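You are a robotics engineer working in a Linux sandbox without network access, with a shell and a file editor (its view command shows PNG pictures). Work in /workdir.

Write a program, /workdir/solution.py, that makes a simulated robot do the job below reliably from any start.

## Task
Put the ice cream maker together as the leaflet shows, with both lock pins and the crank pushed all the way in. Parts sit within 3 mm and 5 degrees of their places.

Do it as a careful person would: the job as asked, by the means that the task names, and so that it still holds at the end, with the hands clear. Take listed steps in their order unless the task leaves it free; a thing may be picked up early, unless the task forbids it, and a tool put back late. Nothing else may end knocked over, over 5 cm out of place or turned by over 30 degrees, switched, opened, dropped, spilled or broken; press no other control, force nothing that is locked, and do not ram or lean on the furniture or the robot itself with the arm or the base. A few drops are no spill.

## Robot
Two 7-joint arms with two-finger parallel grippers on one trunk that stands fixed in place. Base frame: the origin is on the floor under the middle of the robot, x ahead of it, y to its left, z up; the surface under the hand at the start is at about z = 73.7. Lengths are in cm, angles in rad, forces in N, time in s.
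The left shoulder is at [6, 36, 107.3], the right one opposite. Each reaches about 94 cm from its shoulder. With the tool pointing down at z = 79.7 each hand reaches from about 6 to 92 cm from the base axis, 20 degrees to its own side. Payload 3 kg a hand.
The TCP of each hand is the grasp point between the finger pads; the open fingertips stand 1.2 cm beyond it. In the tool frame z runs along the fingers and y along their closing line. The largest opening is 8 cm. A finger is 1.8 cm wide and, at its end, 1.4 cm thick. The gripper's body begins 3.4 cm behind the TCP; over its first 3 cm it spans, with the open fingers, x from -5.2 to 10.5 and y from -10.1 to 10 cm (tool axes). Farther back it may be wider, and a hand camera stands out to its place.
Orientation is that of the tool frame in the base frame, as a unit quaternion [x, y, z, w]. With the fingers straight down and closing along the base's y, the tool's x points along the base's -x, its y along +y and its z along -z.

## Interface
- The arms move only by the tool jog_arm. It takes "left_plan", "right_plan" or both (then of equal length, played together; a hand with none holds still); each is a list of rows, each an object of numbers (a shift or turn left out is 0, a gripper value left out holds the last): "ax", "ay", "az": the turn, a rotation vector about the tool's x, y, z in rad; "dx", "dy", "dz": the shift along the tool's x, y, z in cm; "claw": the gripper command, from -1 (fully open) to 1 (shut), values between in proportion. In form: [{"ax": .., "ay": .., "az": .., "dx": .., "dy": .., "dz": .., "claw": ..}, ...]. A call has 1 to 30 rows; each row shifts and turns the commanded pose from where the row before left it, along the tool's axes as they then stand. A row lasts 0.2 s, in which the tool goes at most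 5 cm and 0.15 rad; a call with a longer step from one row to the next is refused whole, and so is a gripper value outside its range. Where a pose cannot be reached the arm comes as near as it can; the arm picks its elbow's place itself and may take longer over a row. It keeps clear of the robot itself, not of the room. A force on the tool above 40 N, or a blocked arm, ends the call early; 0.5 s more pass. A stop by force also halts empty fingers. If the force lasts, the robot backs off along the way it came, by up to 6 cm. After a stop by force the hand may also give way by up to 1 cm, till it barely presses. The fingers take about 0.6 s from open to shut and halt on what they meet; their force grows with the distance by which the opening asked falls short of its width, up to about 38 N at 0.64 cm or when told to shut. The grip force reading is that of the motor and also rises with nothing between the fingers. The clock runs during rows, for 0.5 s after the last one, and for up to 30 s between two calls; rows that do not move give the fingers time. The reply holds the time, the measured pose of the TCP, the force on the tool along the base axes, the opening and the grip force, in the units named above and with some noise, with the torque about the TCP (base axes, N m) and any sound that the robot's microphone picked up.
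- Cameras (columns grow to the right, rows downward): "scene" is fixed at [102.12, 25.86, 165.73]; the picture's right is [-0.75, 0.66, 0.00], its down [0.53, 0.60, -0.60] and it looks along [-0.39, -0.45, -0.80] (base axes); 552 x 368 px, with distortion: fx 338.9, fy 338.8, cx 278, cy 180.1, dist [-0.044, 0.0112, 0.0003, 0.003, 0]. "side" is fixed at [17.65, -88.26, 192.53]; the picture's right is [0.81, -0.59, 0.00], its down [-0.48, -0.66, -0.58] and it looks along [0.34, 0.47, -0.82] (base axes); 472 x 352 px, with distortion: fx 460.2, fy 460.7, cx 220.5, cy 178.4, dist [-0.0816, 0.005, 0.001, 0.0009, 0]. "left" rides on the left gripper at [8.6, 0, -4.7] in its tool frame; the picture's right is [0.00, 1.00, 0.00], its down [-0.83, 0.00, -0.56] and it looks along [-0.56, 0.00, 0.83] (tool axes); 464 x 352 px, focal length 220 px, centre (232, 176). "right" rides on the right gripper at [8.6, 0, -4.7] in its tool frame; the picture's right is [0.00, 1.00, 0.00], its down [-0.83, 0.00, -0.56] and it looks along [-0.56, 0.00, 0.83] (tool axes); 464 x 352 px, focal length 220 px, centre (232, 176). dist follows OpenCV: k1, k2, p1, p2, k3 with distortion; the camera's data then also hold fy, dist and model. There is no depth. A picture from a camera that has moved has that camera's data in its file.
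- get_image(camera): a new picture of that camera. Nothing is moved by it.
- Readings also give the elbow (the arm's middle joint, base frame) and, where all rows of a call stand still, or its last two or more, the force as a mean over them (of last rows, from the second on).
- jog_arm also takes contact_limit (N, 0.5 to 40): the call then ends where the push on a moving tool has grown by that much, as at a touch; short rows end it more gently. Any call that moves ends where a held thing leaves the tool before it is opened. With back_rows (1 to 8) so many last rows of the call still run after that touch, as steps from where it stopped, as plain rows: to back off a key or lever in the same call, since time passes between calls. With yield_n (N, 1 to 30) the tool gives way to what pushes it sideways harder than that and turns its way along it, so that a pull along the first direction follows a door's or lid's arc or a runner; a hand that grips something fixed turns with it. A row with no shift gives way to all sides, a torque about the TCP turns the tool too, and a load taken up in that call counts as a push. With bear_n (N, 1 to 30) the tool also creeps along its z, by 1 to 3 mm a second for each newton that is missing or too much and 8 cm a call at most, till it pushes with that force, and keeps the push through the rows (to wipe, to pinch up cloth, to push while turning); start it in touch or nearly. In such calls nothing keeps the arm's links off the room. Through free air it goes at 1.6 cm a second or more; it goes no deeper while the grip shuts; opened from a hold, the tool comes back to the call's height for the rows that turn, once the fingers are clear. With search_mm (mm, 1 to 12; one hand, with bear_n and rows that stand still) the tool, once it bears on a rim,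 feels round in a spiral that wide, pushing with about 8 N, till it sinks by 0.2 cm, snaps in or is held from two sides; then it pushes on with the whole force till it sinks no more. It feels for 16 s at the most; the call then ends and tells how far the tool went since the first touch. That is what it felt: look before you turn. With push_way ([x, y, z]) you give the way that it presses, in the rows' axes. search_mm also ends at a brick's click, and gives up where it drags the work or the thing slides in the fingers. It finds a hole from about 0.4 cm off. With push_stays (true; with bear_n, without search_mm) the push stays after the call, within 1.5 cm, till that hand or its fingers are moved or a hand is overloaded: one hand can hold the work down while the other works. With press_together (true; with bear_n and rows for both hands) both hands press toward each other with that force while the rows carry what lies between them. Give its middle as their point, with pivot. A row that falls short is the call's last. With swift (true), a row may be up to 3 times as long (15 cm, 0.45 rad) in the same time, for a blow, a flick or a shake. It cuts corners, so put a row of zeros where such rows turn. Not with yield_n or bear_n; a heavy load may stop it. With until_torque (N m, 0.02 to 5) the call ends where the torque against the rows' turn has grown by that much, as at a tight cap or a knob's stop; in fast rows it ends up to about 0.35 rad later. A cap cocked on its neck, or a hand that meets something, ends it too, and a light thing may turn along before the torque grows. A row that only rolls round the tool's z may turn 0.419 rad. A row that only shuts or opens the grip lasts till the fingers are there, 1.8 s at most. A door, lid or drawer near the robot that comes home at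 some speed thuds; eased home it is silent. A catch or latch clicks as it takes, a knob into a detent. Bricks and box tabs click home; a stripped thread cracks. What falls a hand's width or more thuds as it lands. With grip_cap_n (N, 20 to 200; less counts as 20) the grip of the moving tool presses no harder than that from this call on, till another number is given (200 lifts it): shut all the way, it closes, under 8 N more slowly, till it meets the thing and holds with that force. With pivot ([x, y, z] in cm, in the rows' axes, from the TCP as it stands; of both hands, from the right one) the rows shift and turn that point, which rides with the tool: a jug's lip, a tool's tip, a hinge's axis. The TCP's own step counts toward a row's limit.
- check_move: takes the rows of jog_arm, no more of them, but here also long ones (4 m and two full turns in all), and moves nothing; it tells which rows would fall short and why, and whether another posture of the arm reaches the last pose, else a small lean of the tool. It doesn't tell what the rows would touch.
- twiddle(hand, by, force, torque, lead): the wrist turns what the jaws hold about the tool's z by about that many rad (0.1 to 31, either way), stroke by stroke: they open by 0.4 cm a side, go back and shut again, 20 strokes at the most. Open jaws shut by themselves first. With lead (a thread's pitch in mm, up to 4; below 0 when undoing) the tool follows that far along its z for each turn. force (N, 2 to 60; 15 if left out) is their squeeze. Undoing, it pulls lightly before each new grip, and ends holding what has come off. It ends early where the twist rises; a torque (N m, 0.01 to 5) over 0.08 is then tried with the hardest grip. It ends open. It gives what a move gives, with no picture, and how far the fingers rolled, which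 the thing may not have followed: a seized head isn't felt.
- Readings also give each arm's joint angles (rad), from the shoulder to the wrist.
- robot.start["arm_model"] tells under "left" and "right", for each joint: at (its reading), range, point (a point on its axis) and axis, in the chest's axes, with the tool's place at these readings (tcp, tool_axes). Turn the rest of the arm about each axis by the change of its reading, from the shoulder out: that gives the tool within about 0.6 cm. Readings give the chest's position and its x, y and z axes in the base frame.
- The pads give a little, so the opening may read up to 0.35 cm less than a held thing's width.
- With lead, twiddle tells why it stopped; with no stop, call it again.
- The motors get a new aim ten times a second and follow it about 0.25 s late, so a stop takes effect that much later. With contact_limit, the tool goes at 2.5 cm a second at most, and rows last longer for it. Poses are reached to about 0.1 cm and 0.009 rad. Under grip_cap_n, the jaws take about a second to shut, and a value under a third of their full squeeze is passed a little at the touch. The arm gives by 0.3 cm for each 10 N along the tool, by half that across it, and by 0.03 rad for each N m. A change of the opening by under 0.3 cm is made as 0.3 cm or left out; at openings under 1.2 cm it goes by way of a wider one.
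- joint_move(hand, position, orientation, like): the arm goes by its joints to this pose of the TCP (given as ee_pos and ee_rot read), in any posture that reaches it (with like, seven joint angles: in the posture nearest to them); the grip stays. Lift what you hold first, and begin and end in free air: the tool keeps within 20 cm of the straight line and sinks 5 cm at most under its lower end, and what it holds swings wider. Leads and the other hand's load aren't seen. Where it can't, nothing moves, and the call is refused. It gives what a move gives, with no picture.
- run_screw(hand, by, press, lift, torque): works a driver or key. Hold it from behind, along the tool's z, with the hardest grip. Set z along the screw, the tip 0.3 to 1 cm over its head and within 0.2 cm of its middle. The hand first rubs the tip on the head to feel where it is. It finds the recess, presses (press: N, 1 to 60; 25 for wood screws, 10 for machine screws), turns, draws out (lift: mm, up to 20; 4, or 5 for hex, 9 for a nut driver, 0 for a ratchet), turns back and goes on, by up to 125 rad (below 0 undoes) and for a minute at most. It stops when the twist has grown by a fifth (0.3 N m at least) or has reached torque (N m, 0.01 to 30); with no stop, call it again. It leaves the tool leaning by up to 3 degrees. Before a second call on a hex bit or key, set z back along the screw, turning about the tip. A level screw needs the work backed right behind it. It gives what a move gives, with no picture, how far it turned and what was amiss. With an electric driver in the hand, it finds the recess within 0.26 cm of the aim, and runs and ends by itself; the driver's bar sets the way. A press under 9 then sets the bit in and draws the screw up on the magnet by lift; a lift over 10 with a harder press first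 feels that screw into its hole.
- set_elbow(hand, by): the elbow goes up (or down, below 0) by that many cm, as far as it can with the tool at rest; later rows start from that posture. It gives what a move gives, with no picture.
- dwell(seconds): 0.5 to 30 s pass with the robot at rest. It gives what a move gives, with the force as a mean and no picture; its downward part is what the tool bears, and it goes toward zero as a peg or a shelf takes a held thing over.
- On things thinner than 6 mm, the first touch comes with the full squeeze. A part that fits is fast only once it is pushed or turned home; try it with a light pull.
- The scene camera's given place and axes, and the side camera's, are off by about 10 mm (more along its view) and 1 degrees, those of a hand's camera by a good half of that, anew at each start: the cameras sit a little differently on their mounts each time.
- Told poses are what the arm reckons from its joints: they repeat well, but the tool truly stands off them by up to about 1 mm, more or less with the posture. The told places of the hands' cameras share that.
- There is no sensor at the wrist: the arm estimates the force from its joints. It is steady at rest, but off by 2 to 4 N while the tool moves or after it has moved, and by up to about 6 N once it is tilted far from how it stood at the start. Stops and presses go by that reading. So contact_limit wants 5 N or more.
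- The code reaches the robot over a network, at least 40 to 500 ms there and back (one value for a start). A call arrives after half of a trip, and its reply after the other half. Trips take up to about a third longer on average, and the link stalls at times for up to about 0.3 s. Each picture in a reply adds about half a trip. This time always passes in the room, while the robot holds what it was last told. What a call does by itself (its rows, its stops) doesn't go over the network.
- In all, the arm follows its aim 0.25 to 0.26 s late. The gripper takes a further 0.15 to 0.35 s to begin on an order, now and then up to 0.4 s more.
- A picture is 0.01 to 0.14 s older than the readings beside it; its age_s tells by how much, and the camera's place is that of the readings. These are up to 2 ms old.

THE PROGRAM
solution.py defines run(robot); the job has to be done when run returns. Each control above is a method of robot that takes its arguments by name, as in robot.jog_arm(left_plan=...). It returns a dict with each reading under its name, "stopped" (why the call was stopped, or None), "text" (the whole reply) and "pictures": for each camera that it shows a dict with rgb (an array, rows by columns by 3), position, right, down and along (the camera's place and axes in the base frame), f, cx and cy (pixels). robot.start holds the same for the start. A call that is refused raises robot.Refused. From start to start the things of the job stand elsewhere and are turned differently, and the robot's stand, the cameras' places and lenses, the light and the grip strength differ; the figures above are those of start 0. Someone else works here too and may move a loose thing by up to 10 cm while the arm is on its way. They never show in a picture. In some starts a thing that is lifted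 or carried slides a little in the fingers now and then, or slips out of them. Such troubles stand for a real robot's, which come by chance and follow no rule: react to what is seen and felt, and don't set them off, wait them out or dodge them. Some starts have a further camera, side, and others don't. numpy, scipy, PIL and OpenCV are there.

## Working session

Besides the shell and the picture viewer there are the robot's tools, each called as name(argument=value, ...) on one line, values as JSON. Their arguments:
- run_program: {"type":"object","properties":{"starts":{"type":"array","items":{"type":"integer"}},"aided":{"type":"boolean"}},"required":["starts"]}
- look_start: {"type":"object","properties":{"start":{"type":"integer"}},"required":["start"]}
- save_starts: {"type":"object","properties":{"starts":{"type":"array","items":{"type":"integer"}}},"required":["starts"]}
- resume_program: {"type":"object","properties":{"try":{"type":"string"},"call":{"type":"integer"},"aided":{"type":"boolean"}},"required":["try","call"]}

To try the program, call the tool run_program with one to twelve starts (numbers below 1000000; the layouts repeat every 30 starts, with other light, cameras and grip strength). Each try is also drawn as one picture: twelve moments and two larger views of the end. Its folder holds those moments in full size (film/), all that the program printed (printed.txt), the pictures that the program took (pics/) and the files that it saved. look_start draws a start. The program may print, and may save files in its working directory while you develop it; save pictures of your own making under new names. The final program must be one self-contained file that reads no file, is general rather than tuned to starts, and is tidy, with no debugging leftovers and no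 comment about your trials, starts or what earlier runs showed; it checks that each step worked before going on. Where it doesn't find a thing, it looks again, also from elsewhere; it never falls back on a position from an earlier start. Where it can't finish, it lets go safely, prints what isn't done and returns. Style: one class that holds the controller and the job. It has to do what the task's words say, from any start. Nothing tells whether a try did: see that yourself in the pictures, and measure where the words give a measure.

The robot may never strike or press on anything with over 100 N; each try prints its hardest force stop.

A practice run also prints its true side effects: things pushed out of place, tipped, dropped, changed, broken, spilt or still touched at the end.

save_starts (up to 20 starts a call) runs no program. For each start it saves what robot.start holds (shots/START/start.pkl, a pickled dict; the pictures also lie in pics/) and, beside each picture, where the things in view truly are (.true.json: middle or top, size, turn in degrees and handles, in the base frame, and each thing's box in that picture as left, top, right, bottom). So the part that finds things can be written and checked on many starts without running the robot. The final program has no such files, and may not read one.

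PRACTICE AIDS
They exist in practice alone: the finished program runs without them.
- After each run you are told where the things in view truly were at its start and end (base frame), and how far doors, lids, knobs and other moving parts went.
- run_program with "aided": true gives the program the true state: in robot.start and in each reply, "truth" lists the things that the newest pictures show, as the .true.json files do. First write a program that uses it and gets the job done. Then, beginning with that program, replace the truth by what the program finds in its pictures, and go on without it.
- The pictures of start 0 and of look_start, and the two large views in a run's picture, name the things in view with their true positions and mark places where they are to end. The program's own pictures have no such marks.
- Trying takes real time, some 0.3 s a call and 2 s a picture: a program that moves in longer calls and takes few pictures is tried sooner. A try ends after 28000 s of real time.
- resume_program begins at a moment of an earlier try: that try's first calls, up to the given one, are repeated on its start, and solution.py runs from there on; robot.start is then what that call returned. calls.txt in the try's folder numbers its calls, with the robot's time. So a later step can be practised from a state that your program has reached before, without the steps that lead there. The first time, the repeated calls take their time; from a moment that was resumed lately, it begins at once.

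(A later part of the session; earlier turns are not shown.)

```bash
cd /workdir && sed -n 401,900p src/5_job.py; cat dev/hooks.py dev/build.sh dev/plan.py
```

```text
            if norm((tool - self.tool(hand))[:3, 3]) > 0.5:
                raise RuntimeError(f"the fingers met something on the way to the {name}")
            self.move(hand, shift(z=0.15) @ self.tool(hand))
        self.set_fingers(hand, 0)
        if not -0.3 - 0.1 * grip.width < self.opening(hand) - grip.width < 0.4 + 0.1 * grip.width:
            self.set_fingers(hand, grip.opening)
            raise RuntimeError(f"the fingers did not get the {name}")

    def pick(self, name):
        for hand in (STEPS[name].hand, OTHER[STEPS[name].hand]):
            self.park(OTHER[hand])
            grip = self.choose_grip(name, hand)
            if grip:
                break
        else:
            raise RuntimeError(f"no hand can get at the {name}")
        self.take_hold(name, hand, grip)
        pose = inv(self.tool(hand)) @ self.poses[name]
        self.held = SimpleNamespace(name=name, hand=hand, pose=pose, width=self.opening(hand), share=0.6, guesses=[])
        if grip.cost:
            centre = transform(pose, 4.1 * UP)
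            self.held.guesses = [rx(roll) @ shift(*-centre) for roll in range(-32, 33, 4)]
        self.move(hand, shift(z=3) @ self.tool(hand), pace=1)
        self.move(hand, self.raised(hand, self.tool(hand)), pace=3.5)
        self.see_held()

    def release(self, back=0 * UP):
        """Opens the fingers a little and draws them off the part."""
        held, self.held = self.held, None
        self.poses[held.name] = self.tool(held.hand) @ held.pose
        self.set_fingers(held.hand, held.width + 1.0)
        self.move(held.hand, shift(*back) @ self.tool(held.hand) @ shift(z=-4), pace=1.5)

    def set_down(self):
        """Stands the held part on a free spot near its hand, to be taken anew."""
        raise RuntimeError("set_down")

    def aim(self, name, seat):
        """Measures the part and the tub in the same pictures, and lines the part up just short of its way in."""
        job, hand = STEPS[name], self.held.hand

        def ready(back):
            return self.poses["tub"] @ shift(*-job.way * (job.run + back)) @ seat @ inv(self.held.pose)

        views = []
        for aside in (-4, 4):
            tool = shift(z=4) @ ready(1.5) @ shift(y=aside)
            tools = [shift(*nearer * unit((self.shoulders[hand] - tool[:3, 3])[:2])) @ tool for nearer in (0, 3, 6)]
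            tool = tools[np.argmin(self.strain(hand, tools) + [0, 3, 6])]
            (self.move if views else self.travel)(hand, tool)
            views.append(self.see_held())
        if not self.refit("tub", views, (0.4, 0.4, 0.1, 0.2, 0.2, 3)):
            raise RuntimeError("the tub is no longer where it was")
        self.move(hand, ready(0.8), pace=2)
        self.see_held()
        self.settle(hand, ready(0.5))

    def short_by(self, name):
        """How far the held part still has to go to its seat."""
        job = STEPS[name]
        return (job.seat - inv(self.poses["tub"]) @ self.tool(self.held.hand) @ self.held.pose)[:3, 3] @ job.way

    def lower_in(self, name, seat):
        hand = self.held.hand
        self.aim(name, seat)
        if self.short_by(name) < 6 or not self.feel(hand, -UP * (self.short_by(name) - 2.5), 8, 0.5):
            self.settle(hand, self.poses["tub"] @ shift(z=self.short_by(name)) @ seat @ inv(self.held.pose))
            self.feel(hand, -UP * (self.short_by(name) + 0.5), 9, 0.2)
        if self.short_by(name) > 0.3:
            self.readings = self.robot.jog_arm(**{f"{hand}_plan": [{"dz": 0.0}] * 10}, bear_n=12, search_mm=5,
                                               push_way=list(-self.tool(hand)[2, :3]))
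        if self.short_by(name) > 1.0:
            raise RuntimeError(f"the {name} does not go in")
        self.release()

    def brace(self, name):
        """Sets the other hand's fingertips behind the tub, in line with the push to come."""
        job = STEPS[name]
        hand = OTHER[job.hand]
        self.locate("tub", hand)
        tools = self.poses["tub"] @ np.array(job.braces)
        best = self.cheapest(hand, tools, self.rate(hand, tools, 0, self.obstacles("tub", name), self.cloud("tub")))
        if best is None:
            raise RuntimeError("the other hand cannot get behind the tub")
        self.set_fingers(hand, 0)
        self.travel(hand, self.poses["tub"] @ shift(*-job.way * 2 + 4 * UP) @ job.braces[best])
        if not self.refit("tub", [self.picture(hand)], (0.3, 0.3, 0.05, 0.1, 0.1, 2)):
            raise RuntimeError("the tub is no longer where it was")
        self.move(hand, self.poses["tub"] @ shift(*-job.way * 1) @ job.braces[best], pace=2)
        self.settle(hand, self.poses["tub"] @ job.braces[best])

    def push_in(self, name, seat):
        job, hand = STEPS[name], self.held.hand
        self.brace(name)
        self.aim(name, seat)
        way, before = self.poses["tub"][:3, :3] @ job.way, self.force(hand)
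        self.feel(hand, way * (self.short_by(name) + 1.6), 30, (job.run + 2.4) / 30)
        self.move(hand, shift(*-way * np.clip(0.03 * (before - self.force(hand)) @ way, 0, 1)) @ self.tool(hand), pace=0.4)
        if self.short_by(name) > job.run - 1.2:
            self.move(hand, shift(*-way * 2.5) @ self.tool(hand), pace=0.5)
            raise RuntimeError(f"the {name} missed its hole")
        self.release()
        self.move(OTHER[hand], shift(*way * 2) @ self.tool(OTHER[hand]), pace=1)

    def seat_error(self, name):
        """How far a part stands from its seat, in cm and in degrees of its axis."""
        job = STEPS[name]
        pose = inv(job.seat) @ inv(self.poses["tub"]) @ self.poses[name]
        centre = job.way * (SHAPES[kind_of(name)].middle @ job.way)
        return norm(transform(pose, centre) - centre), between(pose[:3, :3] @ job.way, job.way)

    def inspect(self, name):
        """Looks at the tub and the part just put there; tells whether it sits in its seat."""
        job = STEPS[name]
        in_tub = inv(self.poses["tub"]) @ self.poses[name]
        self.set_fingers(job.hand, 8) if self.tool(job.hand)[2, 3] > self.table + FREE_HEIGHT else None
        views = self.look_at(job.hand, transform(self.poses["tub"], job.seat[:3, 3] * [0.5, 0.5, 0] + 13 * UP), 22)
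        if not self.refit("tub", views, (0.5, 0.5, 0.1, 0.2, 0.2, 4)):
            raise RuntimeError("the tub is no longer where it was")
        starts = [self.poses["tub"] @ in_tub]
        if name == "crank":
            starts = [self.poses["tub"] @ shift(*in_tub[:3, 3]) @ rx(angle) for angle in range(-96, 97, 6)]
        if not self.refit(name, views, (0.3, 0.3, 0.3, 2, 2, 3), starts):
            return False
        distance, angle = self.seat_error(name)
        return distance < 0.3 and angle < 4

    def hang_crank(self):
        """Leads the crank's handle to the bottom, as the leaflet shows it."""
        job = STEPS["crank"]
        hand, hub = job.hand, self.poses["tub"] @ job.seat
        angle = np.degrees(rotvec(inv(hub) @ self.poses["crank"])[0])
        if abs(angle) < 2.5:
            return
        arcs = [hub @ rx(a) @ shift(z=-7.5) @ rx(-a) for a in np.linspace(angle, 0, 5)]
        tools = arcs[-1] @ np.array(FORKS)
        best = self.cheapest(hand, tools, self.rate(hand, tools, 4, self.obstacles("crank"), self.cloud("crank", hub)))
        if best is None:
            raise RuntimeError("the hand cannot get at the crank's handle")
        self.set_fingers(hand, 4)
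        self.travel(hand, arcs[0] @ FORKS[best] @ shift(z=-4))
        self.feel(hand, (arcs[0] @ FORKS[best] - self.tool(hand))[:3, 3], 7)
        self.set_fingers(hand, 2.4)
        self.move(hand, *(pose @ FORKS[best] for pose in arcs[1:]), pace=0.6)
        self.settle(hand, tools[best])
        self.set_fingers(hand, 4)
        self.move(hand, self.tool(hand) @ shift(z=-4), pace=1.5)
        self.inspect("crank")

    def recover(self):
        """Notes a part that was lost, and lifts both hands clear."""
        held = self.held
        if held and self.opening(held.hand) < held.width / 2:
            pose = self.tool(held.hand) @ held.pose
            self.poses[held.name], self.held = shift(*pose[:2, 3], self.table), None
        for hand in SIDE:
            self.move(hand, self.raised(hand, self.tool(hand)), pace=2)

    def attempt(self, name):
        job = STEPS[name]
        if not self.held:
            self.arrange_tub()
            self.locate(name, job.hand)
            self.pick(name)
        seats, tools, costs = self.seatings(name, self.held.pose, self.held.width)
        best = self.cheapest(job.hand, tools, costs) if self.held.hand == job.hand else None
        if best is None:
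            self.set_down()
            return False
        (self.push_in if job.braces else self.lower_in)(name, seats[best])
        return self.inspect(name)

    def install(self, name):
        for _ in range(3):
            try:
                if self.attempt(name):
                    self.done.append(name)
                    return
            except (RuntimeError, self.robot.Refused) as mishap:
                print(f"{name}: {mishap}")
                self.recover()
        raise RuntimeError(f"the {name} could not be fitted")

    def run(self):
        try:
            self.survey()
            for name in STEPS:
                self.install(name)
            self.hang_crank()
        except (RuntimeError, self.robot.Refused) as mishap:
            print(f"Stopped: {mishap}. Not done: {', '.join(name for name in STEPS if name not in self.done)}")
        for hand in SIDE:
            self.park(hand)


def run(robot):
    Assembler(robot).run()


# ================= development logging (not part of the final program)
import pickle, time, traceback, sys
np.set_printoptions(suppress=True, precision=2, linewidth=220)
LOG = []; VIEWS = []; FITS = []; STATE = SimpleNamespace(truth=None, n=0, job=None, last={})
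TN = {'ice cream tub': 'tub', 'cream can': 'can', 'dasher': 'dasher', 'can cover': 'cover', 'drive gear': 'gear', 'gear frame': 'frame', 'can tray': 'tray', 'gear tray': 'tray', 'lock pin': 'pin', 'hand crank': 'crank'}
def log(*a): LOG.append(f'[{STATE.n}] ' + ' '.join(map(str, a)))
class Spy:
    def __init__(s, r): s.r = r; s.start = r.start; s.Refused = r.Refused
    def __getattr__(s, k):
        def f(**kw):
            o = getattr(s.r, k)(**kw); STATE.n += 1
            STATE.truth = o.get('truth') or STATE.truth
            extra = [l[:260] for l in o['text'].split('\n') if not l.startswith(('left_', 'right_', 'clock', 'chest', 'left joints allow', 'right joints allow', 'every row'))]
            if k == 'jog_arm':
                h = 'left' if 'left_plan' in kw else 'right'; rows = kw[h + '_plan']
                who = '>'.join(f.name for f in traceback.extract_stack()[-7:-1] if f.name not in ('play', 'w', 'run', 'install', 'attempt'))
                log('   .', h[0], who, len(rows), 't', o['clock'], np.array(o[h + '_ee_pos']), 'F', np.array(o[h + '_wrist_force']).round(), 'w', o[h + '_grip_width'], o[h + '_grip_force'],
                    {a: b for a, b in kw.items() if 'plan' not in a} or '', ('Fo', o[OTHER[h] + '_wrist_force'], o[OTHER[h] + '_ee_pos']) if 'push' in who else '', ('!! ' + ' | '.join(extra)) if extra else '')
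            elif k != 'get_image' and extra: log('   .', k, extra)
            return o
        return f
_mv = make_view
def make_view(picture, opening, correction=SAME):
    v = _mv(picture, opening, correction); v.id = len(VIEWS); v.truth = STATE.truth; v.name = str(STATE.n); VIEWS.append(v); return v
def versus(kind, pose, truth):
    c = transform(pose, SHAPES[kind].middle); ts = [t for t in truth or [] if TN.get(t['name']) == kind]
    if not ts: return f'at {c}'
    t = min(ts, key=lambda t: norm(c - t['centre']))
    return f"err {c - t['centre']} yaw {wrap(heading(pose[:, 0]) - t['yaw']):.1f} tilt {between(pose[:3, 2], UP):.1f}/{t['tilt']}"
_fit = fit
def fit(shape, pose, views, axes, spread, blind=(), reach=8):
    r = _fit(shape, pose, views, axes, spread, blind, reach); k = next(k for k in SHAPES if SHAPES[k] is shape)
    FITS.append(dict(n=STATE.n, kind=k, pose=pose, views=[v.id for v in views], axes=axes, spread=spread, reach=reach, out=r, world=dict(STATE.job.poses), held=STATE.job.held and STATE.job.held.name, by=sys._getframe(1).f_code.co_name)); return r
def hook(name, after=None, before=None):
    f = getattr(Assembler, name)
    def w(s, *a, **kw):
        n = len(FITS)
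        if before: log(before(s, *a))
        r = f(s, *a, **kw)
        if after: log(after(s, r, FITS[n:], *a))
        return r
    setattr(Assembler, name, w)
def fits_line(fs):
    if not fs: return 'no candidates'
    b = max(fs, key=lambda f: f['out'][1])
    return f"{b['kind']} n={len(fs)} v={len(b['views'])} share {b['out'][1]:.2f} moved {norm((b['out'][0] - b['pose'])[:3, 3]):.2f} " + versus(b['kind'], b['out'][0], sum([VIEWS[i].truth or [] for i in b['views'][::-1]], []))
hook('refit', lambda s, r, fs, *a: f"  refit {'ok' if r else 'FAIL'} " + fits_line(fs))
hook('see_held', lambda s, r, fs, *a: '  held ' + fits_line(fs) + f' inhand {s.held.pose[:3, 3]}')
hook('choose_grip', lambda s, r, fs, n, h: f'  grip {n} {h} ' + ('None' if r is None else f'{r.pose[:3, 3]} lean {np.degrees(s.posture(h, s.poses[n] @ r.pose)[0]).round()} roll {s.posture(h, s.poses[n] @ r.pose)[2]:.0f} strain {s.strain(h, s.poses[n] @ r.pose):.1f}'))
hook('slide_tub', before=lambda s, g: f'SLIDE {s.poses["tub"][:2, 3]} {heading(s.poses["tub"][:, 0]):.0f} -> {g[:2, 3]} {heading(g[:, 0]):.0f} {s.station_costs(g[None])[0].round(1)}')
hook('attempt', before=lambda s, n: f'ATTEMPT {n} t={s.readings["clock"]}')
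hook('release', before=lambda s, *a: f'  release short {s.short_by(s.held.name):.2f}')
hook('inspect', lambda s, r, fs, n: f'INSPECT {n} {r} {np.array(s.seat_error(n))} {(inv(STEPS[n].seat) @ inv(s.poses["tub"]) @ s.poses[n])[:3, 3]}')
_print = print
def print(*a): log('PRINT', *a); _print(f'[{STATE.n}]', *a)
def run(robot):
    job = STATE.job = Assembler(Spy(robot)); t = time.process_time()
    try: job.run()
    except Exception: _print(traceback.format_exc()[-900:])
    finally:
        _print('cpu', round(time.process_time() - t), 'pics', len(VIEWS), 'done', len(job.done))
        open('log.txt', 'w').write('\n'.join(LOG) + '\n')
        for v in VIEWS: v.smooth = None; v.blind = v.blind.astype('f4'); v.rgb = cv2.imencode('.png', v.rgb)[1]
        pickle.dump(dict(views=[vars(v) for v in VIEWS], fits=FITS, clutter=job.clutter, table=job.table), open('dump.pkl', 'wb'))
#!/bin/sh
cd /workdir; cat src/[0-9]_*.py "$@" > solution.py; python3 -c "import ast;ast.parse(open('solution.py').read())"; wc -l solution.py
from lib import *
class R:
    start=pickle.load(open('/workdir/shots/0/start.pkl','rb')); Refused=KeyError
    def check_move(s,**k): return {'text':''}
def job_for(s):
    W=tr.layout(s); j=Assembler(R()); j.table=W['tub'][2,3]
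    j.poses={{'tray0':'tray 1','tray1':'tray 2','pin0':'pin 1','pin1':'pin 2'}.get(k,k):v for k,v in W.items()}
    return j
if __name__=='__main__':
  for s in map(int,sys.argv[1:]):
    j=job_for(s); t=time.time(); g=j.choose_station()
    out=f'{s} {j.poses["tub"][:2,3]}->{g[:2,3]} {heading(g[:,0]):.0f} max {j.station_costs(g[None]).max():.1f}@{j.station_costs(g[None]).argmax()} |'
    j.poses['tub']=g
    for n,st in STEPS.items():
        gr=j.choose_grip(n,st.hand)
        if gr is None: out+=f' {n}:NONE'
        else:
            T=j.poses[n]@gr.pose; c=j.seatings(n,inv(gr.pose),gr.width)[2]
            out+=f' {n[:3]}:{np.degrees(norm(j.posture(st.hand,T)[0])):.0f}/{j.strain(st.hand,T):.0f}/{c.min():.0f}'
        j.poses[n]=g@st.seat; j.done.append(n)
    print(out,f'{time.time()-t:.0f}s',flush=True)
```

```bash
cd /workdir && sh dev/build.sh dev/hooks.py && cat dev/lib.py dev/tr.py dev/mont.py
```

```text
1197 solution.py
import sys,glob,json,pickle,time,os
sys.path.insert(0,'/workdir/dev')
for _f in sorted(glob.glob('/workdir/src/[0-9]_*.py')): exec(compile(open(_f).read(),_f,'exec'))
import tr
np.set_printoptions(suppress=True,precision=2,linewidth=200)
def loadpic(f):
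    c=json.load(open(f.replace('.png','.json'))); c['rgb']=cv2.imread(f)[:,:,::-1].copy(); return c
def runviews(run,h,skip0=False,n=99):
    fs=[f for f in sorted(glob.glob(f'/workdir/runs/{run}/pics/*{h}.png')) if not(skip0 and '/000_' in f)][:n]
    vs=[make_view(loadpic(f),8.0) for f in fs]
    cf=f'/workdir/tmp/cal2_{run}_{h}.pkl'
    if not os.path.exists(cf): pickle.dump(calibrate(vs),open(cf,'wb'))
    C,cloud=pickle.load(open(cf,'rb'))
    for v,f in zip(vs,fs): v.pose=v.told@C; v.name=os.path.basename(f)[:-4]
    return vs,cloud
def overlay(view,items,size=460,margin=12,blind=(),dots=True,gamma=1.3):
    P=[visible_marks(SHAPES[k],p,view.pose[:3,3],np.concatenate([view.blind,*blind]))[0] for k,p in items]
    uv=[project(view,p) for p in P]; a=np.concatenate(uv); a=a[in_picture(view,a,0)]
    if not len(a): return np.zeros((size,size,3),'u1')
    c=(a.min(0)+a.max(0))/2; w=(a.max(0)-a.min(0)).max()+2*margin; s=size/w
    A=np.array([[s,0,size/2-s*c[0]],[0,s,size/2-s*c[1]]])
    im=cv2.warpAffine(np.ascontiguousarray(view.rgb[:,:,::-1]),A,(size,size),flags=cv2.INTER_CUBIC)
    im=(255*(im/255)**(1/gamma)).astype('u1')
    if dots:
        for u,col in zip(uv,[(255,255,0),(255,0,255),(0,255,255)]*9):
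            for p in u@A[:,:2].T+A[:,2]:
                if abs(p).max()<5000: cv2.circle(im,tuple(np.round(p*16).astype(int)),12,col,-1,cv2.LINE_AA,4)
    cv2.putText(im,getattr(view,'name',''),(3,14),0,0.45,(0,255,255),1)
    return im
def sheet(ims,cols,out='/workdir/tmp/a.png'):
    ims=list(ims)
    while len(ims)%cols: ims.append(ims[0]*0)
    cv2.imwrite(out,np.vstack([np.hstack(ims[i:i+cols]) for i in range(0,len(ims),cols)]))
def kind(n): return n.rstrip('01')
def err(A,B):
    return np.r_[A[:3,3]-B[:3,3],np.degrees(rotvec(A@inv(B)))]
def closest(vs,k,p,n,maxd=45):
    m=transform(p,SHAPES[k].middle)
    ok=[v for v in vs if in_picture(v,project(v,transform(p,SHAPES[k].cloud))).mean()>0.9 and project(v,m)[1]<260 and norm(v.pose[:3,3]-m)<maxd]
    ok=sorted(ok,key=lambda v:norm(v.pose[:3,3]-m)); out=[]
    for v in ok:
        if all(norm(v.pose[:3,3]-o.pose[:3,3])>3 for o in out): out.append(v)
    return out[:n]
def logtruth(run):
    return tr.poses(list({(t['name'],tuple(t['centre'])):t for l in pickle.load(open(f'/workdir/runs/{run}/log.pkl','rb')) for t in l['truth']}.values()))
import json,glob,pickle
def truth(s):
    d={}
    out=[]
    for f in sorted(glob.glob(f'/workdir/shots/{s}/pics/*.true.json')):
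        for t in json.load(open(f))['things']:
            k=(t['name'],tuple(t['centre']))
            if k not in d: d[k]=t; out.append(t)
    return out
import numpy as np
def P(t,dz=0):
    a=np.radians(t['yaw']);M=np.eye(4);M[:2,:2]=[[np.cos(a),-np.sin(a)],[np.sin(a),np.cos(a)]];M[:3,3]=*t['centre'][:2],t['foot_top_z'][0]+dz;return M
def TR(x=0,y=0,z=0):
    M=np.eye(4);M[:3,3]=x,y,z;return M
NAMES={'ice cream tub':'tub','cream can':'can','dasher':'dasher','can cover':'cover','drive gear':'gear','gear frame':'frame','can tray':'tray0','gear tray':'tray1'}
def poses(ts):
    W={};k=0
    for t in ts:
        if t['name'] in NAMES: W[NAMES[t['name']]]=P(t)
        if t['name']=='lock pin': W[f'pin{k}']=P(t)@TR(0,-0.8,0.8);k+=1
        if t['name']=='hand crank': W['crank']=P(t)@TR(1.4,3.85,1.0)@np.array([[1,0,0,0],[0,0,1,0],[0,-1,0,0],[0,0,0,1.]])
    return W
def layout(s):
    W=poses(truth(s%30));W0=poses(truth(0))
    for tr,p in(('tray0','dasher'),('tray1','crank')):
        W.setdefault(tr,W[p]@np.linalg.inv(W0[p])@W0[tr])
    return W
import sys,cv2,numpy as np,os
# usage: mont.py out cols scale files...
out,cols,sc=sys.argv[1],int(sys.argv[2]),float(sys.argv[3])
ims=[]
for f in sys.argv[4:]:
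    crop=None
    if ':' in f: f,crop=f.split(':'); crop=list(map(int,crop.split(',')))
    i=cv2.imread(f)
    if crop: i=i[crop[1]:crop[3],crop[0]:crop[2]]
    i=cv2.resize(i,None,fx=sc,fy=sc,interpolation=cv2.INTER_CUBIC if sc>1 else cv2.INTER_AREA)
    cv2.putText(i,os.path.basename(f)[:-4],(3,14),0,0.45,(0,255,255),1)
    ims.append(i)
H=max(i.shape[0] for i in ims);W=max(i.shape[1] for i in ims)
ims=[cv2.copyMakeBorder(i,0,H-i.shape[0],0,W-i.shape[1],0) for i in ims]
while len(ims)%cols: ims.append(ims[0]*0)
cv2.imwrite(out,np.vstack([np.hstack(ims[r*cols:r*cols+cols]) for r in range(len(ims)//cols)]))
```

View /workdir/start0/pics/000_scene.png

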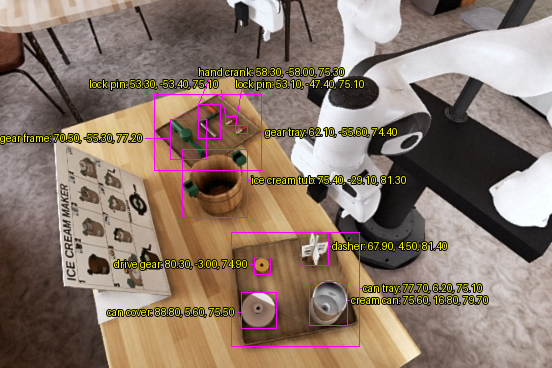

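run_program(starts=[149,126,152,155], aided=true)

```text
start 149: the program ran to its end; ended at 172 s after 76 calls; force stops 0; side effects: none; picture: runs/012_start149/film.png
truly, at the start (base frame, cm): ice cream tub middle [76.3, 3.5, 81.4], turned 154.0 degrees; cream can middle [61.3, 41.1, 79.8], turned 108.0 degrees; dasher middle [64.0, 27.2, 81.5], turned -87.0 degrees; can cover middle [78.5, 37.0, 75.7], turned -11.0 degrees; drive gear middle [78.5, 28.1, 75.0], turned -87.0 degrees; gear frame middle [78.4, -35.3, 77.1], turned -95.0 degrees; lock pin middle [62.7, -20.6, 75.2], turned -88.0 degrees; lock pin middle [62.9, -26.5, 75.2], turned -88.0 degrees; hand crank middle [67.9, -31.2, 75.4], turned -88.0 degrees; can tray middle [71.2, 34.2, 75.3], turned -87.0 degrees; gear tray middle [71.7, -28.7, 74.6], turned -88.0 degrees
truly, at the end (base frame, cm): ice cream tub middle [70.1, 2.8, 81.4], turned -57.0 degrees; cream can middle [61.3, 41.1, 79.8], turned 108.0 degrees; dasher middle [64.0, 27.2, 81.5], turned -87.0 degrees; can cover middle [78.5, 37.0, 75.7], turned -11.0 degrees; drive gear middle [78.5, 28.1, 75.0], turned -87.0 degrees; gear frame middle [78.4, -35.3, 77.1], turned -95.0 degrees; lock pin middle [62.7, -20.6, 75.2], turned -88.0 degrees; lock pin middle [62.9, -26.5, 75.2], turned -88.0 degrees; hand crank middle [67.9, -31.2, 75.4], turned -88.0 degrees
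[61] can: the tub is no longer where it was
[67] can: the tub is no longer where it was
[73] can: the tub is no longer where it was
[75] Stopped: the can could not be fitted. Not done: can, dasher, cover, gear, frame, pin 1, pin 2, crank
cpu 66 pics 24 done 0

start 126: the program ran to its end; ended at 398 s after 219 calls; force stops 0; side effects: none; picture: runs/012_start126/film.png
truly, at the start (base frame, cm): ice cream tub middle [76.8, 13.8, 81.7], turned -116.0 degrees; cream can middle [63.6, 43.9, 80.1], turned 123.0 degrees; dasher middle [67.2, 34.9, 81.8], turned -70.0 degrees; can cover middle [72.9, 51.7, 75.9], turned -77.0 degrees; drive gear middle [80.8, 39.9, 75.3], turned -70.0 degrees; gear frame middle [83.5, -23.1, 77.6], turned 71.0 degrees; lock pin middle [66.7, -11.1, 75.5], turned -92.0 degrees; lock pin middle [66.4, -17.1, 75.5], turned -92.0 degrees; hand crank middle [71.1, -22.1, 75.7], turned -92.0 degrees; gear tray middle [75.0, -19.9, 74.8], turned -92.0 degrees; can tray middle [72.0, 43.6, 75.5], turned -70.0 degrees
truly, at the end (base frame, cm): ice cream tub middle [62.4, 7.4, 81.7], turned 133.0 degrees; cream can middle [62.5, 7.4, 80.7], turned 106.0 degrees; dasher middle [62.5, 7.4, 82.8], turned -138.0 degrees; can cover middle [62.5, 7.3, 86.5], turned -125.0 degrees; drive gear middle [80.8, 39.9, 75.3], turned -70.0 degrees; gear frame middle [83.5, -23.1, 77.6], turned 71.0 degrees; lock pin middle [66.7, -11.1, 75.5], turned -92.0 degrees; lock pin middle [66.4, -17.1, 75.5], turned -92.0 degrees; hand crank middle [71.1, -22.1, 75.7], turned -92.0 degrees
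[196] gear: the gear is no longer where it was
[206] gear: the gear is no longer where it was
[216] gear: the gear is no longer where it was
[218] Stopped: the gear could not be fitted. Not done: gear, frame, pin 1, pin 2, crank
cpu 69 pics 63 done 3

start 152: the program ran to its end; ended at 210 s after 101 calls; force stops 0; side effects: icecream can is still touched; picture: runs/012_start152/film.png
truly, at the start (base frame, cm): ice cream tub middle [76.1, -14.1, 81.0], turned -180.0 degrees; cream can middle [72.7, 19.9, 79.4], turned 171.0 degrees; dasher middle [72.0, 8.3, 81.1], turned -108.0 degrees; can cover middle [89.5, 15.3, 75.3], turned -108.0 degrees; drive gear middle [85.8, 3.9, 74.6], turned -108.0 degrees; gear frame middle [73.7, -48.9, 76.9], turned 63.0 degrees; lock pin middle [57.6, -34.0, 74.8], turned -104.0 degrees; lock pin middle [56.2, -39.8, 74.8], turned -104.0 degrees; hand crank middle [59.7, -45.6, 75.0], turned -104.0 degrees; gear tray middle [64.0, -44.3, 74.2], turned -104.0 degrees
truly, at the end (base frame, cm): ice cream tub middle [62.9, -9.6, 81.0], turned -28.0 degrees; cream can middle [37.7, 38.1, 106.5], turned -127.0 degrees; dasher middle [72.0, 8.3, 81.1], turned -108.0 degrees; can cover middle [89.4, 15.3, 75.3], turned -108.0 degrees; drive gear middle [85.8, 3.9, 74.6], turned -108.0 degrees; gear frame middle [73.7, -48.9, 76.9], turned 63.0 degrees; lock pin middle [57.6, -34.0, 74.8], turned -104.0 degrees; lock pin middle [56.2, -39.8, 74.8], turned -104.0 degrees; hand crank middle [59.7, -45.6, 75.0], turned -104.0 degrees
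[94] can: set_down
[96] can: set_down
[98] can: set_down
[100] Stopped: the can could not be fitted. Not done: can, dasher, cover, gear, frame, pin 1, pin 2, crank
cpu 62 pics 29 done 0

start 155: the program ran to its end; ended at 636 s after 373 calls; force stops 4, the hardest at 70 N; side effects: icecream pin1 is still touched; picture: runs/012_start155/film.png
truly, at the start (base frame, cm): ice cream tub middle [70.5, 29.1, 81.3], turned -88.0 degrees; cream can middle [47.6, 65.5, 79.7], turned -23.0 degrees; dasher middle [53.3, 52.9, 81.4], turned -77.0 degrees; can cover middle [64.0, 68.2, 75.6], turned 102.0 degrees; drive gear middle [67.4, 56.1, 74.9], turned -77.0 degrees; gear frame middle [82.8, 0.9, 77.2], turned -85.0 degrees; lock pin middle [64.9, 7.7, 75.1], turned -85.0 degrees; lock pin middle [65.5, 1.8, 75.1], turned -85.0 degrees; hand crank middle [70.7, -2.6, 75.3], turned -85.0 degrees; gear tray middle [74.3, 0.1, 74.5], turned -85.0 degrees
truly, at the end (base frame, cm): ice cream tub middle [57.6, 25.6, 81.3], turned -71.0 degrees; cream can middle [57.6, 25.6, 80.3], turned -122.0 degrees; dasher middle [57.6, 25.6, 82.4], turned -54.0 degrees; can cover middle [57.6, 25.6, 86.2], turned 85.0 degrees; drive gear middle [57.5, 25.5, 88.0], turned -115.0 degrees; gear frame middle [57.7, 25.6, 89.4], turned -71.0 degrees; lock pin middle [64.9, 7.7, 75.1], turned -85.0 degrees; lock pin middle [40.1, -42.0, 110.5], turned -90.0 degrees; hand crank middle [70.7, -2.6, 75.3], turned -85.0 degrees
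[346] pin 1: the left arm was stopped: stopped in row 3 (left hand): the force on the tool passed its limit at 70 N (the readings are from after the stop); the commanded pose is now the measured one
[358] pin 1: the left arm was stopped: stopped in row 3 (left hand): the force on the tool passed its limit at 48 N (the readings are from after the stop); the commanded pose is now the measured one
[370] pin 1: the left arm was stopped: stopped in row 3 (left hand): the force on the tool passed its limit at 49 N (the readings are from after the stop); the commanded pose is now the measured one
[372] Stopped: the pin 1 could not be fitted. Not done: pin 1, pin 2, crank
cpu 78 pics 104 done 5
```

```bash
cd /workdir; grep -v '    \. ' runs/012_start149/log.txt; echo; grep -v '    \. ' runs/012_start126/log.txt;
```

```text
[30]   refit ok tub n=6 v=14 share 0.48 moved 0.24 err [-0.12  0.06 -0.11] yaw 0.5 tilt 0.2/0
[30]   refit ok tray n=6 v=14 share 0.55 moved 0.55 err [-0.25 -0.14 -0.53] yaw -179.7 tilt 0.8/0
[30]   refit ok tray n=5 v=14 share 0.52 moved 0.43 err [-0.24  0.05 -1.  ] yaw -179.9 tilt 0.8/0
[30]   refit ok can n=6 v=14 share 0.65 moved 0.28 err [-0.12  0.05  0.01] yaw -106.3 tilt 0.5/0
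[30]   refit ok dasher n=6 v=14 share 0.57 moved 0.29 err [-0.05  0.07  0.02] yaw 90.1 tilt 0.4/0
[30]   refit ok cover n=5 v=14 share 0.49 moved 0.22 err [-0.07  0.01 -0.1 ] yaw 10.7 tilt 0.3/0
[30]   refit ok gear n=6 v=14 share 0.48 moved 0.32 err [-0.11  0.   -0.01] yaw 87.1 tilt 0.2/0
[30]   refit ok frame n=6 v=14 share 0.59 moved 0.23 err [ 0.05 -0.01 -0.22] yaw -0.3 tilt 2.4/2
[30]   refit ok crank n=6 v=14 share 0.55 moved 0.19 err [-0.01 -0.   -0.16] yaw -0.3 tilt 89.9/0
[30]   refit ok pin n=6 v=14 share 0.46 moved 0.23 err [-0.04  0.05 -0.12] yaw -0.3 tilt 0.0/0
[30]   refit ok pin n=3 v=14 share 0.43 moved 0.22 err [-0.01 -0.11 -0.14] yaw -1.5 tilt 0.0/0
[30] ATTEMPT can t=62.9
[30] SLIDE [76.19  3.59] 155 -> [62.69  5.09] -40 [1.2 0.  0.  0.  0.  0.1 0.4 0.4 2.  0.4 0.4 1.7 0.4 0.4 0.6]
[36]   refit ok tub n=1 v=1 share 0.49 moved 0.10 err [-0.12 -0.02 -0.11] yaw 0.7 tilt 0.2/0
[38]   refit ok tub n=1 v=1 share 0.56 moved 0.09 err [-0.04  0.06 -0.05] yaw 1.7 tilt 0.3/0
[51]   refit FAIL tub n=1 v=2 share 0.12 moved 0.38 err [-2.32  0.47 -0.03] yaw 12.5 tilt 1.3/0
[51]   refit ok tub n=6 v=2 share 0.43 moved 0.10 err [-0.08  0.11 -0.06] yaw 179.9 tilt 0.4/0
[55]   refit ok tub n=1 v=2 share 0.43 moved 0.11 err [-0.05  0.02 -0.1 ] yaw -0.2 tilt 0.3/0
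[55] SLIDE [64.52  5.04] -58 -> [61.52  5.04] -40 [1.2 0.  0.  0.  0.  0.1 0.4 0.4 1.9 0.4 0.4 1.7 0.4 0.4 0.6]
[59]   refit ok tub n=1 v=1 share 0.38 moved 0.12 err [-0.14  0.02 -0.08] yaw -0.0 tilt 0.5/0
[61]   refit FAIL tub n=1 v=1 share 0.04 moved 0.19 err [-5.56  2.38 -0.09] yaw -1.0 tilt 0.5/0
[61] PRINT can: the tub is no longer where it was
[63] ATTEMPT can t=153.8
[63] SLIDE [64.4   5.04] -58 -> [61.4   5.04] -50 [0.7 0.  0.  0.  0.  0.  0.4 0.4 2.3 0.4 0.4 1.8 0.4 0.4 0.6]
[67]   refit FAIL tub n=1 v=1 share 0.03 moved 0.09 err [-5.72  2.27 -0.08] yaw -1.6 tilt 0.4/0
[67] PRINT can: the tub is no longer where it was
[69] ATTEMPT can t=160.6
[69] SLIDE [64.4   5.04] -58 -> [61.4   5.04] -50 [0.7 0.  0.  0.  0.  0.  0.4 0.4 2.3 0.4 0.4 1.8 0.4 0.4 0.6]
[73]   refit FAIL tub n=1 v=1 share 0.03 moved 0.09 err [-5.72  2.26 -0.09] yaw -1.3 tilt 0.5/0
[73] PRINT can: the tub is no longer where it was
[75] PRINT Stopped: the can could not be fitted. Not done: can, dasher, cover, gear, frame, pin 1, pin 2, crank

[30]   refit ok tub n=6 v=14 share 0.38 moved 0.35 err [0.07 0.15 0.01] yaw 179.5 tilt 0.4/0
[30]   refit ok tray n=6 v=14 share 0.50 moved 0.44 err [-0.13  0.37 -0.93] yaw -179.4 tilt 0.9/0
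[30]   refit ok tray n=5 v=14 share 0.49 moved 0.47 err [ 0.36 -0.03 -0.32] yaw 180.0 tilt 0.8/0
[30]   refit ok can n=6 v=14 share 0.57 moved 0.39 err [-0.08  0.14  0.21] yaw -124.3 tilt 0.3/0
[30]   refit ok dasher n=6 v=14 share 0.48 moved 0.35 err [-0.03  0.14  0.2 ] yaw 90.2 tilt 0.5/0
[30]   refit ok cover n=5 v=14 share 0.58 moved 0.38 err [-0.05  0.17  0.24] yaw 76.9 tilt 0.6/0
[30]   refit ok gear n=6 v=14 share 0.40 moved 0.28 err [0.04 0.19 0.11] yaw 70.0 tilt 0.4/0
[30]   refit ok frame n=6 v=14 share 0.41 moved 0.41 err [0.04 0.03 0.19] yaw -0.5 tilt 0.7/0
[30]   refit ok crank n=6 v=14 share 0.44 moved 0.23 err [0.09 0.06 0.08] yaw -0.6 tilt 90.2/0
[30]   refit ok pin n=6 v=14 share 0.35 moved 0.21 err [-0.    0.    0.06] yaw -0.9 tilt 0.4/0
[30]   refit ok pin n=2 v=14 share 0.34 moved 0.24 err [ 0.07 -0.01  0.08] yaw -0.7 tilt 0.0/0
[30] ATTEMPT can t=66.7
[30] SLIDE [76.88 14.  ] -116 -> [63.38  8.  ] -40 [1.4 0.  0.  0.  0.  0.3 0.4 0.4 2.  0.4 0.4 1.7 0.4 0.4 0.6]
[35]   refit ok tub n=1 v=1 share 0.40 moved 0.12 err [0.18 0.16 0.03] yaw -0.3 tilt 0.1/0
[37]   refit ok tub n=1 v=1 share 0.42 moved 0.17 err [0.05 0.19 0.13] yaw 0.6 tilt 0.1/0
[48]   refit FAIL tub n=1 v=2 share 0.17 moved 0.73 err [-0.12  0.12  0.41] yaw 9.2 tilt 1.0/0
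[48]   refit ok tub n=6 v=2 share 0.42 moved 0.22 err [0.03 0.22 0.15] yaw 179.7 tilt 0.9/0
[52]   refit ok tub n=1 v=2 share 0.37 moved 0.12 err [0.04 0.17 0.25] yaw 179.7 tilt 0.7/0
[52] SLIDE [64.14  7.57] 129 -> [62.64  7.57] -40 [1.2 0.  0.  0.  0.  0.1 0.4 0.4 1.9 0.4 0.4 1.7 0.4 0.4 0.6]
[56]   refit ok tub n=1 v=1 share 0.40 moved 0.10 err [-0.05  0.14  0.27] yaw 179.6 tilt 0.7/0
[58]   refit ok tub n=1 v=1 share 0.38 moved 0.04 err [-0.06  0.15  0.26] yaw -179.9 tilt 0.4/0
[68]   refit ok tub n=1 v=2 share 0.31 moved 0.46 err [-0.16  0.07  0.06] yaw -177.8 tilt 1.8/0
[72]   refit ok can n=1 v=2 share 0.69 moved 0.07 err [-0.1   0.13  0.28] yaw -124.0 tilt 0.3/0
[73]   grip can left [1.93 3.33 9.9 ] lean [ 0. -0.  0.] roll 3 strain 0.0
[76]   refit ok can n=1 v=1 share 0.72 moved 0.04 err [-0.11  0.18  0.3 ] yaw -123.9 tilt 0.1/0
[78]   refit ok can n=1 v=1 share 0.72 moved 0.06 err [-0.1   0.19  0.24] yaw -123.9 tilt 0.3/0
[87]   held can n=1 v=1 share 0.59 moved 0.12 err [-0.08  0.15  0.23] yaw -123.0 tilt 0.4/0 inhand [-0.03 -3.69 10.01]
[90]   held can n=1 v=1 share 0.65 moved 0.03 err [0.04 0.17 0.23] yaw -122.6 tilt 1.8/2 inhand [-0.02 -3.66 10.  ]
[92]   held can n=1 v=1 share 0.61 moved 0.03 err [-0.01  0.21  0.26] yaw -122.6 tilt 1.8/2 inhand [-0.   -3.68 10.  ]
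[92]   refit ok tub n=1 v=2 share 0.38 moved 0.30 err [-0.04  0.35  0.08] yaw 179.9 tilt 1.7/0
[94]   held can n=1 v=1 share 0.65 moved 0.01 err [-0.02  0.21  0.25] yaw -123.1 tilt 1.6/2 inhand [ 0.   -3.68 10.  ]
[100]   release short 0.08
[106]   refit ok tub n=1 v=2 share 0.39 moved 0.19 err [0.01 0.17 0.12] yaw -179.2 tilt 1.7/0
[106]   refit ok can n=1 v=2 share 0.67 moved 0.13 err [0.08 0.12 0.33] yaw -122.3 tilt 0.5/0
[106] INSPECT can True [0.22 1.87] [ 0.17 -0.03  0.21]
[106] ATTEMPT dasher t=231.2
[110]   refit ok dasher n=1 v=2 share 0.61 moved 0.08 err [-0.02  0.13  0.24] yaw 90.4 tilt 0.2/0
[111]   grip dasher left [ 0.  0. 13.] lean [ 0.  0. -0.] roll 21 strain 0.0
[114]   refit ok dasher n=1 v=1 share 0.59 moved 0.07 err [-0.08  0.15  0.26] yaw 90.3 tilt 0.2/0
[116]   refit ok dasher n=1 v=1 share 0.62 moved 0.03 err [-0.07  0.17  0.25] yaw 90.3 tilt 0.1/0
[126]   held dasher n=1 v=1 share 0.63 moved 0.12 err [-0.01  0.11  0.28] yaw 89.7 tilt 0.4/0 inhand [-0.2   0.03 13.05]
[129]   held dasher n=1 v=1 share 0.64 moved 0.03 err [0.12 0.19 0.36] yaw 89.9 tilt 1.6/2 inhand [-0.19  0.03 13.03]
[131]   held dasher n=1 v=1 share 0.65 moved 0.01 err [0.05 0.18 0.33] yaw 89.8 tilt 1.6/2 inhand [-0.18  0.04 13.02]
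[131]   refit ok tub n=1 v=2 share 0.42 moved 0.13 err [0.09 0.26 0.17] yaw -179.8 tilt 1.6/0
[133]   held dasher n=1 v=1 share 0.64 moved 0.04 err [0.04 0.14 0.29] yaw 90.3 tilt 1.3/2 inhand [-0.22  0.03 13.01]
[143]   release short 0.07
[149]   refit ok tub n=1 v=2 share 0.41 moved 0.16 err [0.01 0.17 0.26] yaw -179.1 tilt 1.6/0
[149]   refit ok dasher n=1 v=2 share 0.45 moved 0.25 err [0.02 0.12 0.27] yaw 90.1 tilt 0.2/0
[149] INSPECT dasher True [0.19 1.56] [-0.03 -0.03  0.01]
[149] ATTEMPT cover t=291.1
[153]   refit ok cover n=1 v=2 share 0.70 moved 0.09 err [-0.12  0.13  0.27] yaw 76.7 tilt 0.4/0
[154]   grip cover left [0.   0.   2.45] lean [-0. -0.  0.] roll -29 strain 0.0
[157]   refit ok cover n=1 v=1 share 0.72 moved 0.03 err [-0.13  0.16  0.29] yaw 76.8 tilt 0.5/0
[159]   refit ok cover n=1 v=1 share 0.69 moved 0.04 err [-0.1   0.19  0.28] yaw 76.9 tilt 0.5/0
[166]   held cover n=1 v=1 share 0.52 moved 0.09 err [-0.06  0.2   0.29] yaw 77.2 tilt 0.3/0 inhand [-0.08  0.03  2.44]
[169]   held cover n=1 v=1 share 0.61 moved 0.00 err [0.15 0.1  0.2 ] yaw 77.2 tilt 1.4/2 inhand [-0.08  0.03  2.44]
[171]   held cover n=1 v=1 share 0.56 moved 0.01 err [0.15 0.19 0.28] yaw 77.8 tilt 2.0/2 inhand [-0.07  0.03  2.44]
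[171]   refit ok tub n=1 v=2 share 0.40 moved 0.21 err [0.16 0.2  0.14] yaw -179.7 tilt 1.4/0
[173]   held cover n=1 v=1 share 0.61 moved 0.01 err [0.11 0.18 0.23] yaw 77.7 tilt 1.6/2 inhand [-0.06  0.03  2.43]
[182]   release short 0.04
[188]   refit ok tub n=1 v=2 share 0.42 moved 0.14 err [0.05 0.15 0.22] yaw -179.2 tilt 1.4/0
[188]   refit ok cover n=1 v=2 share 0.63 moved 0.02 err [-0.    0.19  0.32] yaw 78.4 tilt 1.0/0
[188] INSPECT cover True [0.11 1.42] [0.06 0.09 0.04]
[188] ATTEMPT gear t=353.4
[192]   refit ok gear n=1 v=2 share 0.32 moved 0.10 err [-0.04  0.12  0.11] yaw 70.0 tilt 0.2/0
[193]   grip gear left [0.   0.   1.46] lean [-5. -9.  0.] roll 12 strain 0.1
[196]   refit FAIL gear n=1 v=1 share 0.27 moved 0.04 err [-0.06  0.16  0.11] yaw 70.0 tilt 0.3/0
[196] PRINT gear: the gear is no longer where it was
[198] ATTEMPT gear t=368.7
[202]   refit ok gear n=1 v=2 share 0.34 moved 0.02 err [-0.03  0.13  0.09] yaw 70.0 tilt 0.3/0
[203]   grip gear left [0.   0.   1.46] lean [-5. -9.  0.] roll 12 strain 0.1
[206]   refit FAIL gear n=1 v=1 share 0.27 moved 0.04 err [-0.07  0.13  0.09] yaw 70.0 tilt 0.3/0
[206] PRINT gear: the gear is no longer where it was
[208] ATTEMPT gear t=381.2
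[212]   refit ok gear n=1 v=2 share 0.32 moved 0.05 err [0.   0.13 0.07] yaw 70.1 tilt 0.3/0
[213]   grip gear left [0.   0.   1.46] lean [-5. -9.  0.] roll 12 strain 0.1
[216]   refit FAIL gear n=1 v=1 share 0.27 moved 0.12 err [0.1  0.07 0.06] yaw 70.1 tilt 0.3/0
[216] PRINT gear: the gear is no longer where it was
[218] PRINT Stopped: the gear could not be fitted. Not done: gear, frame, pin 1, pin 2, crank
```

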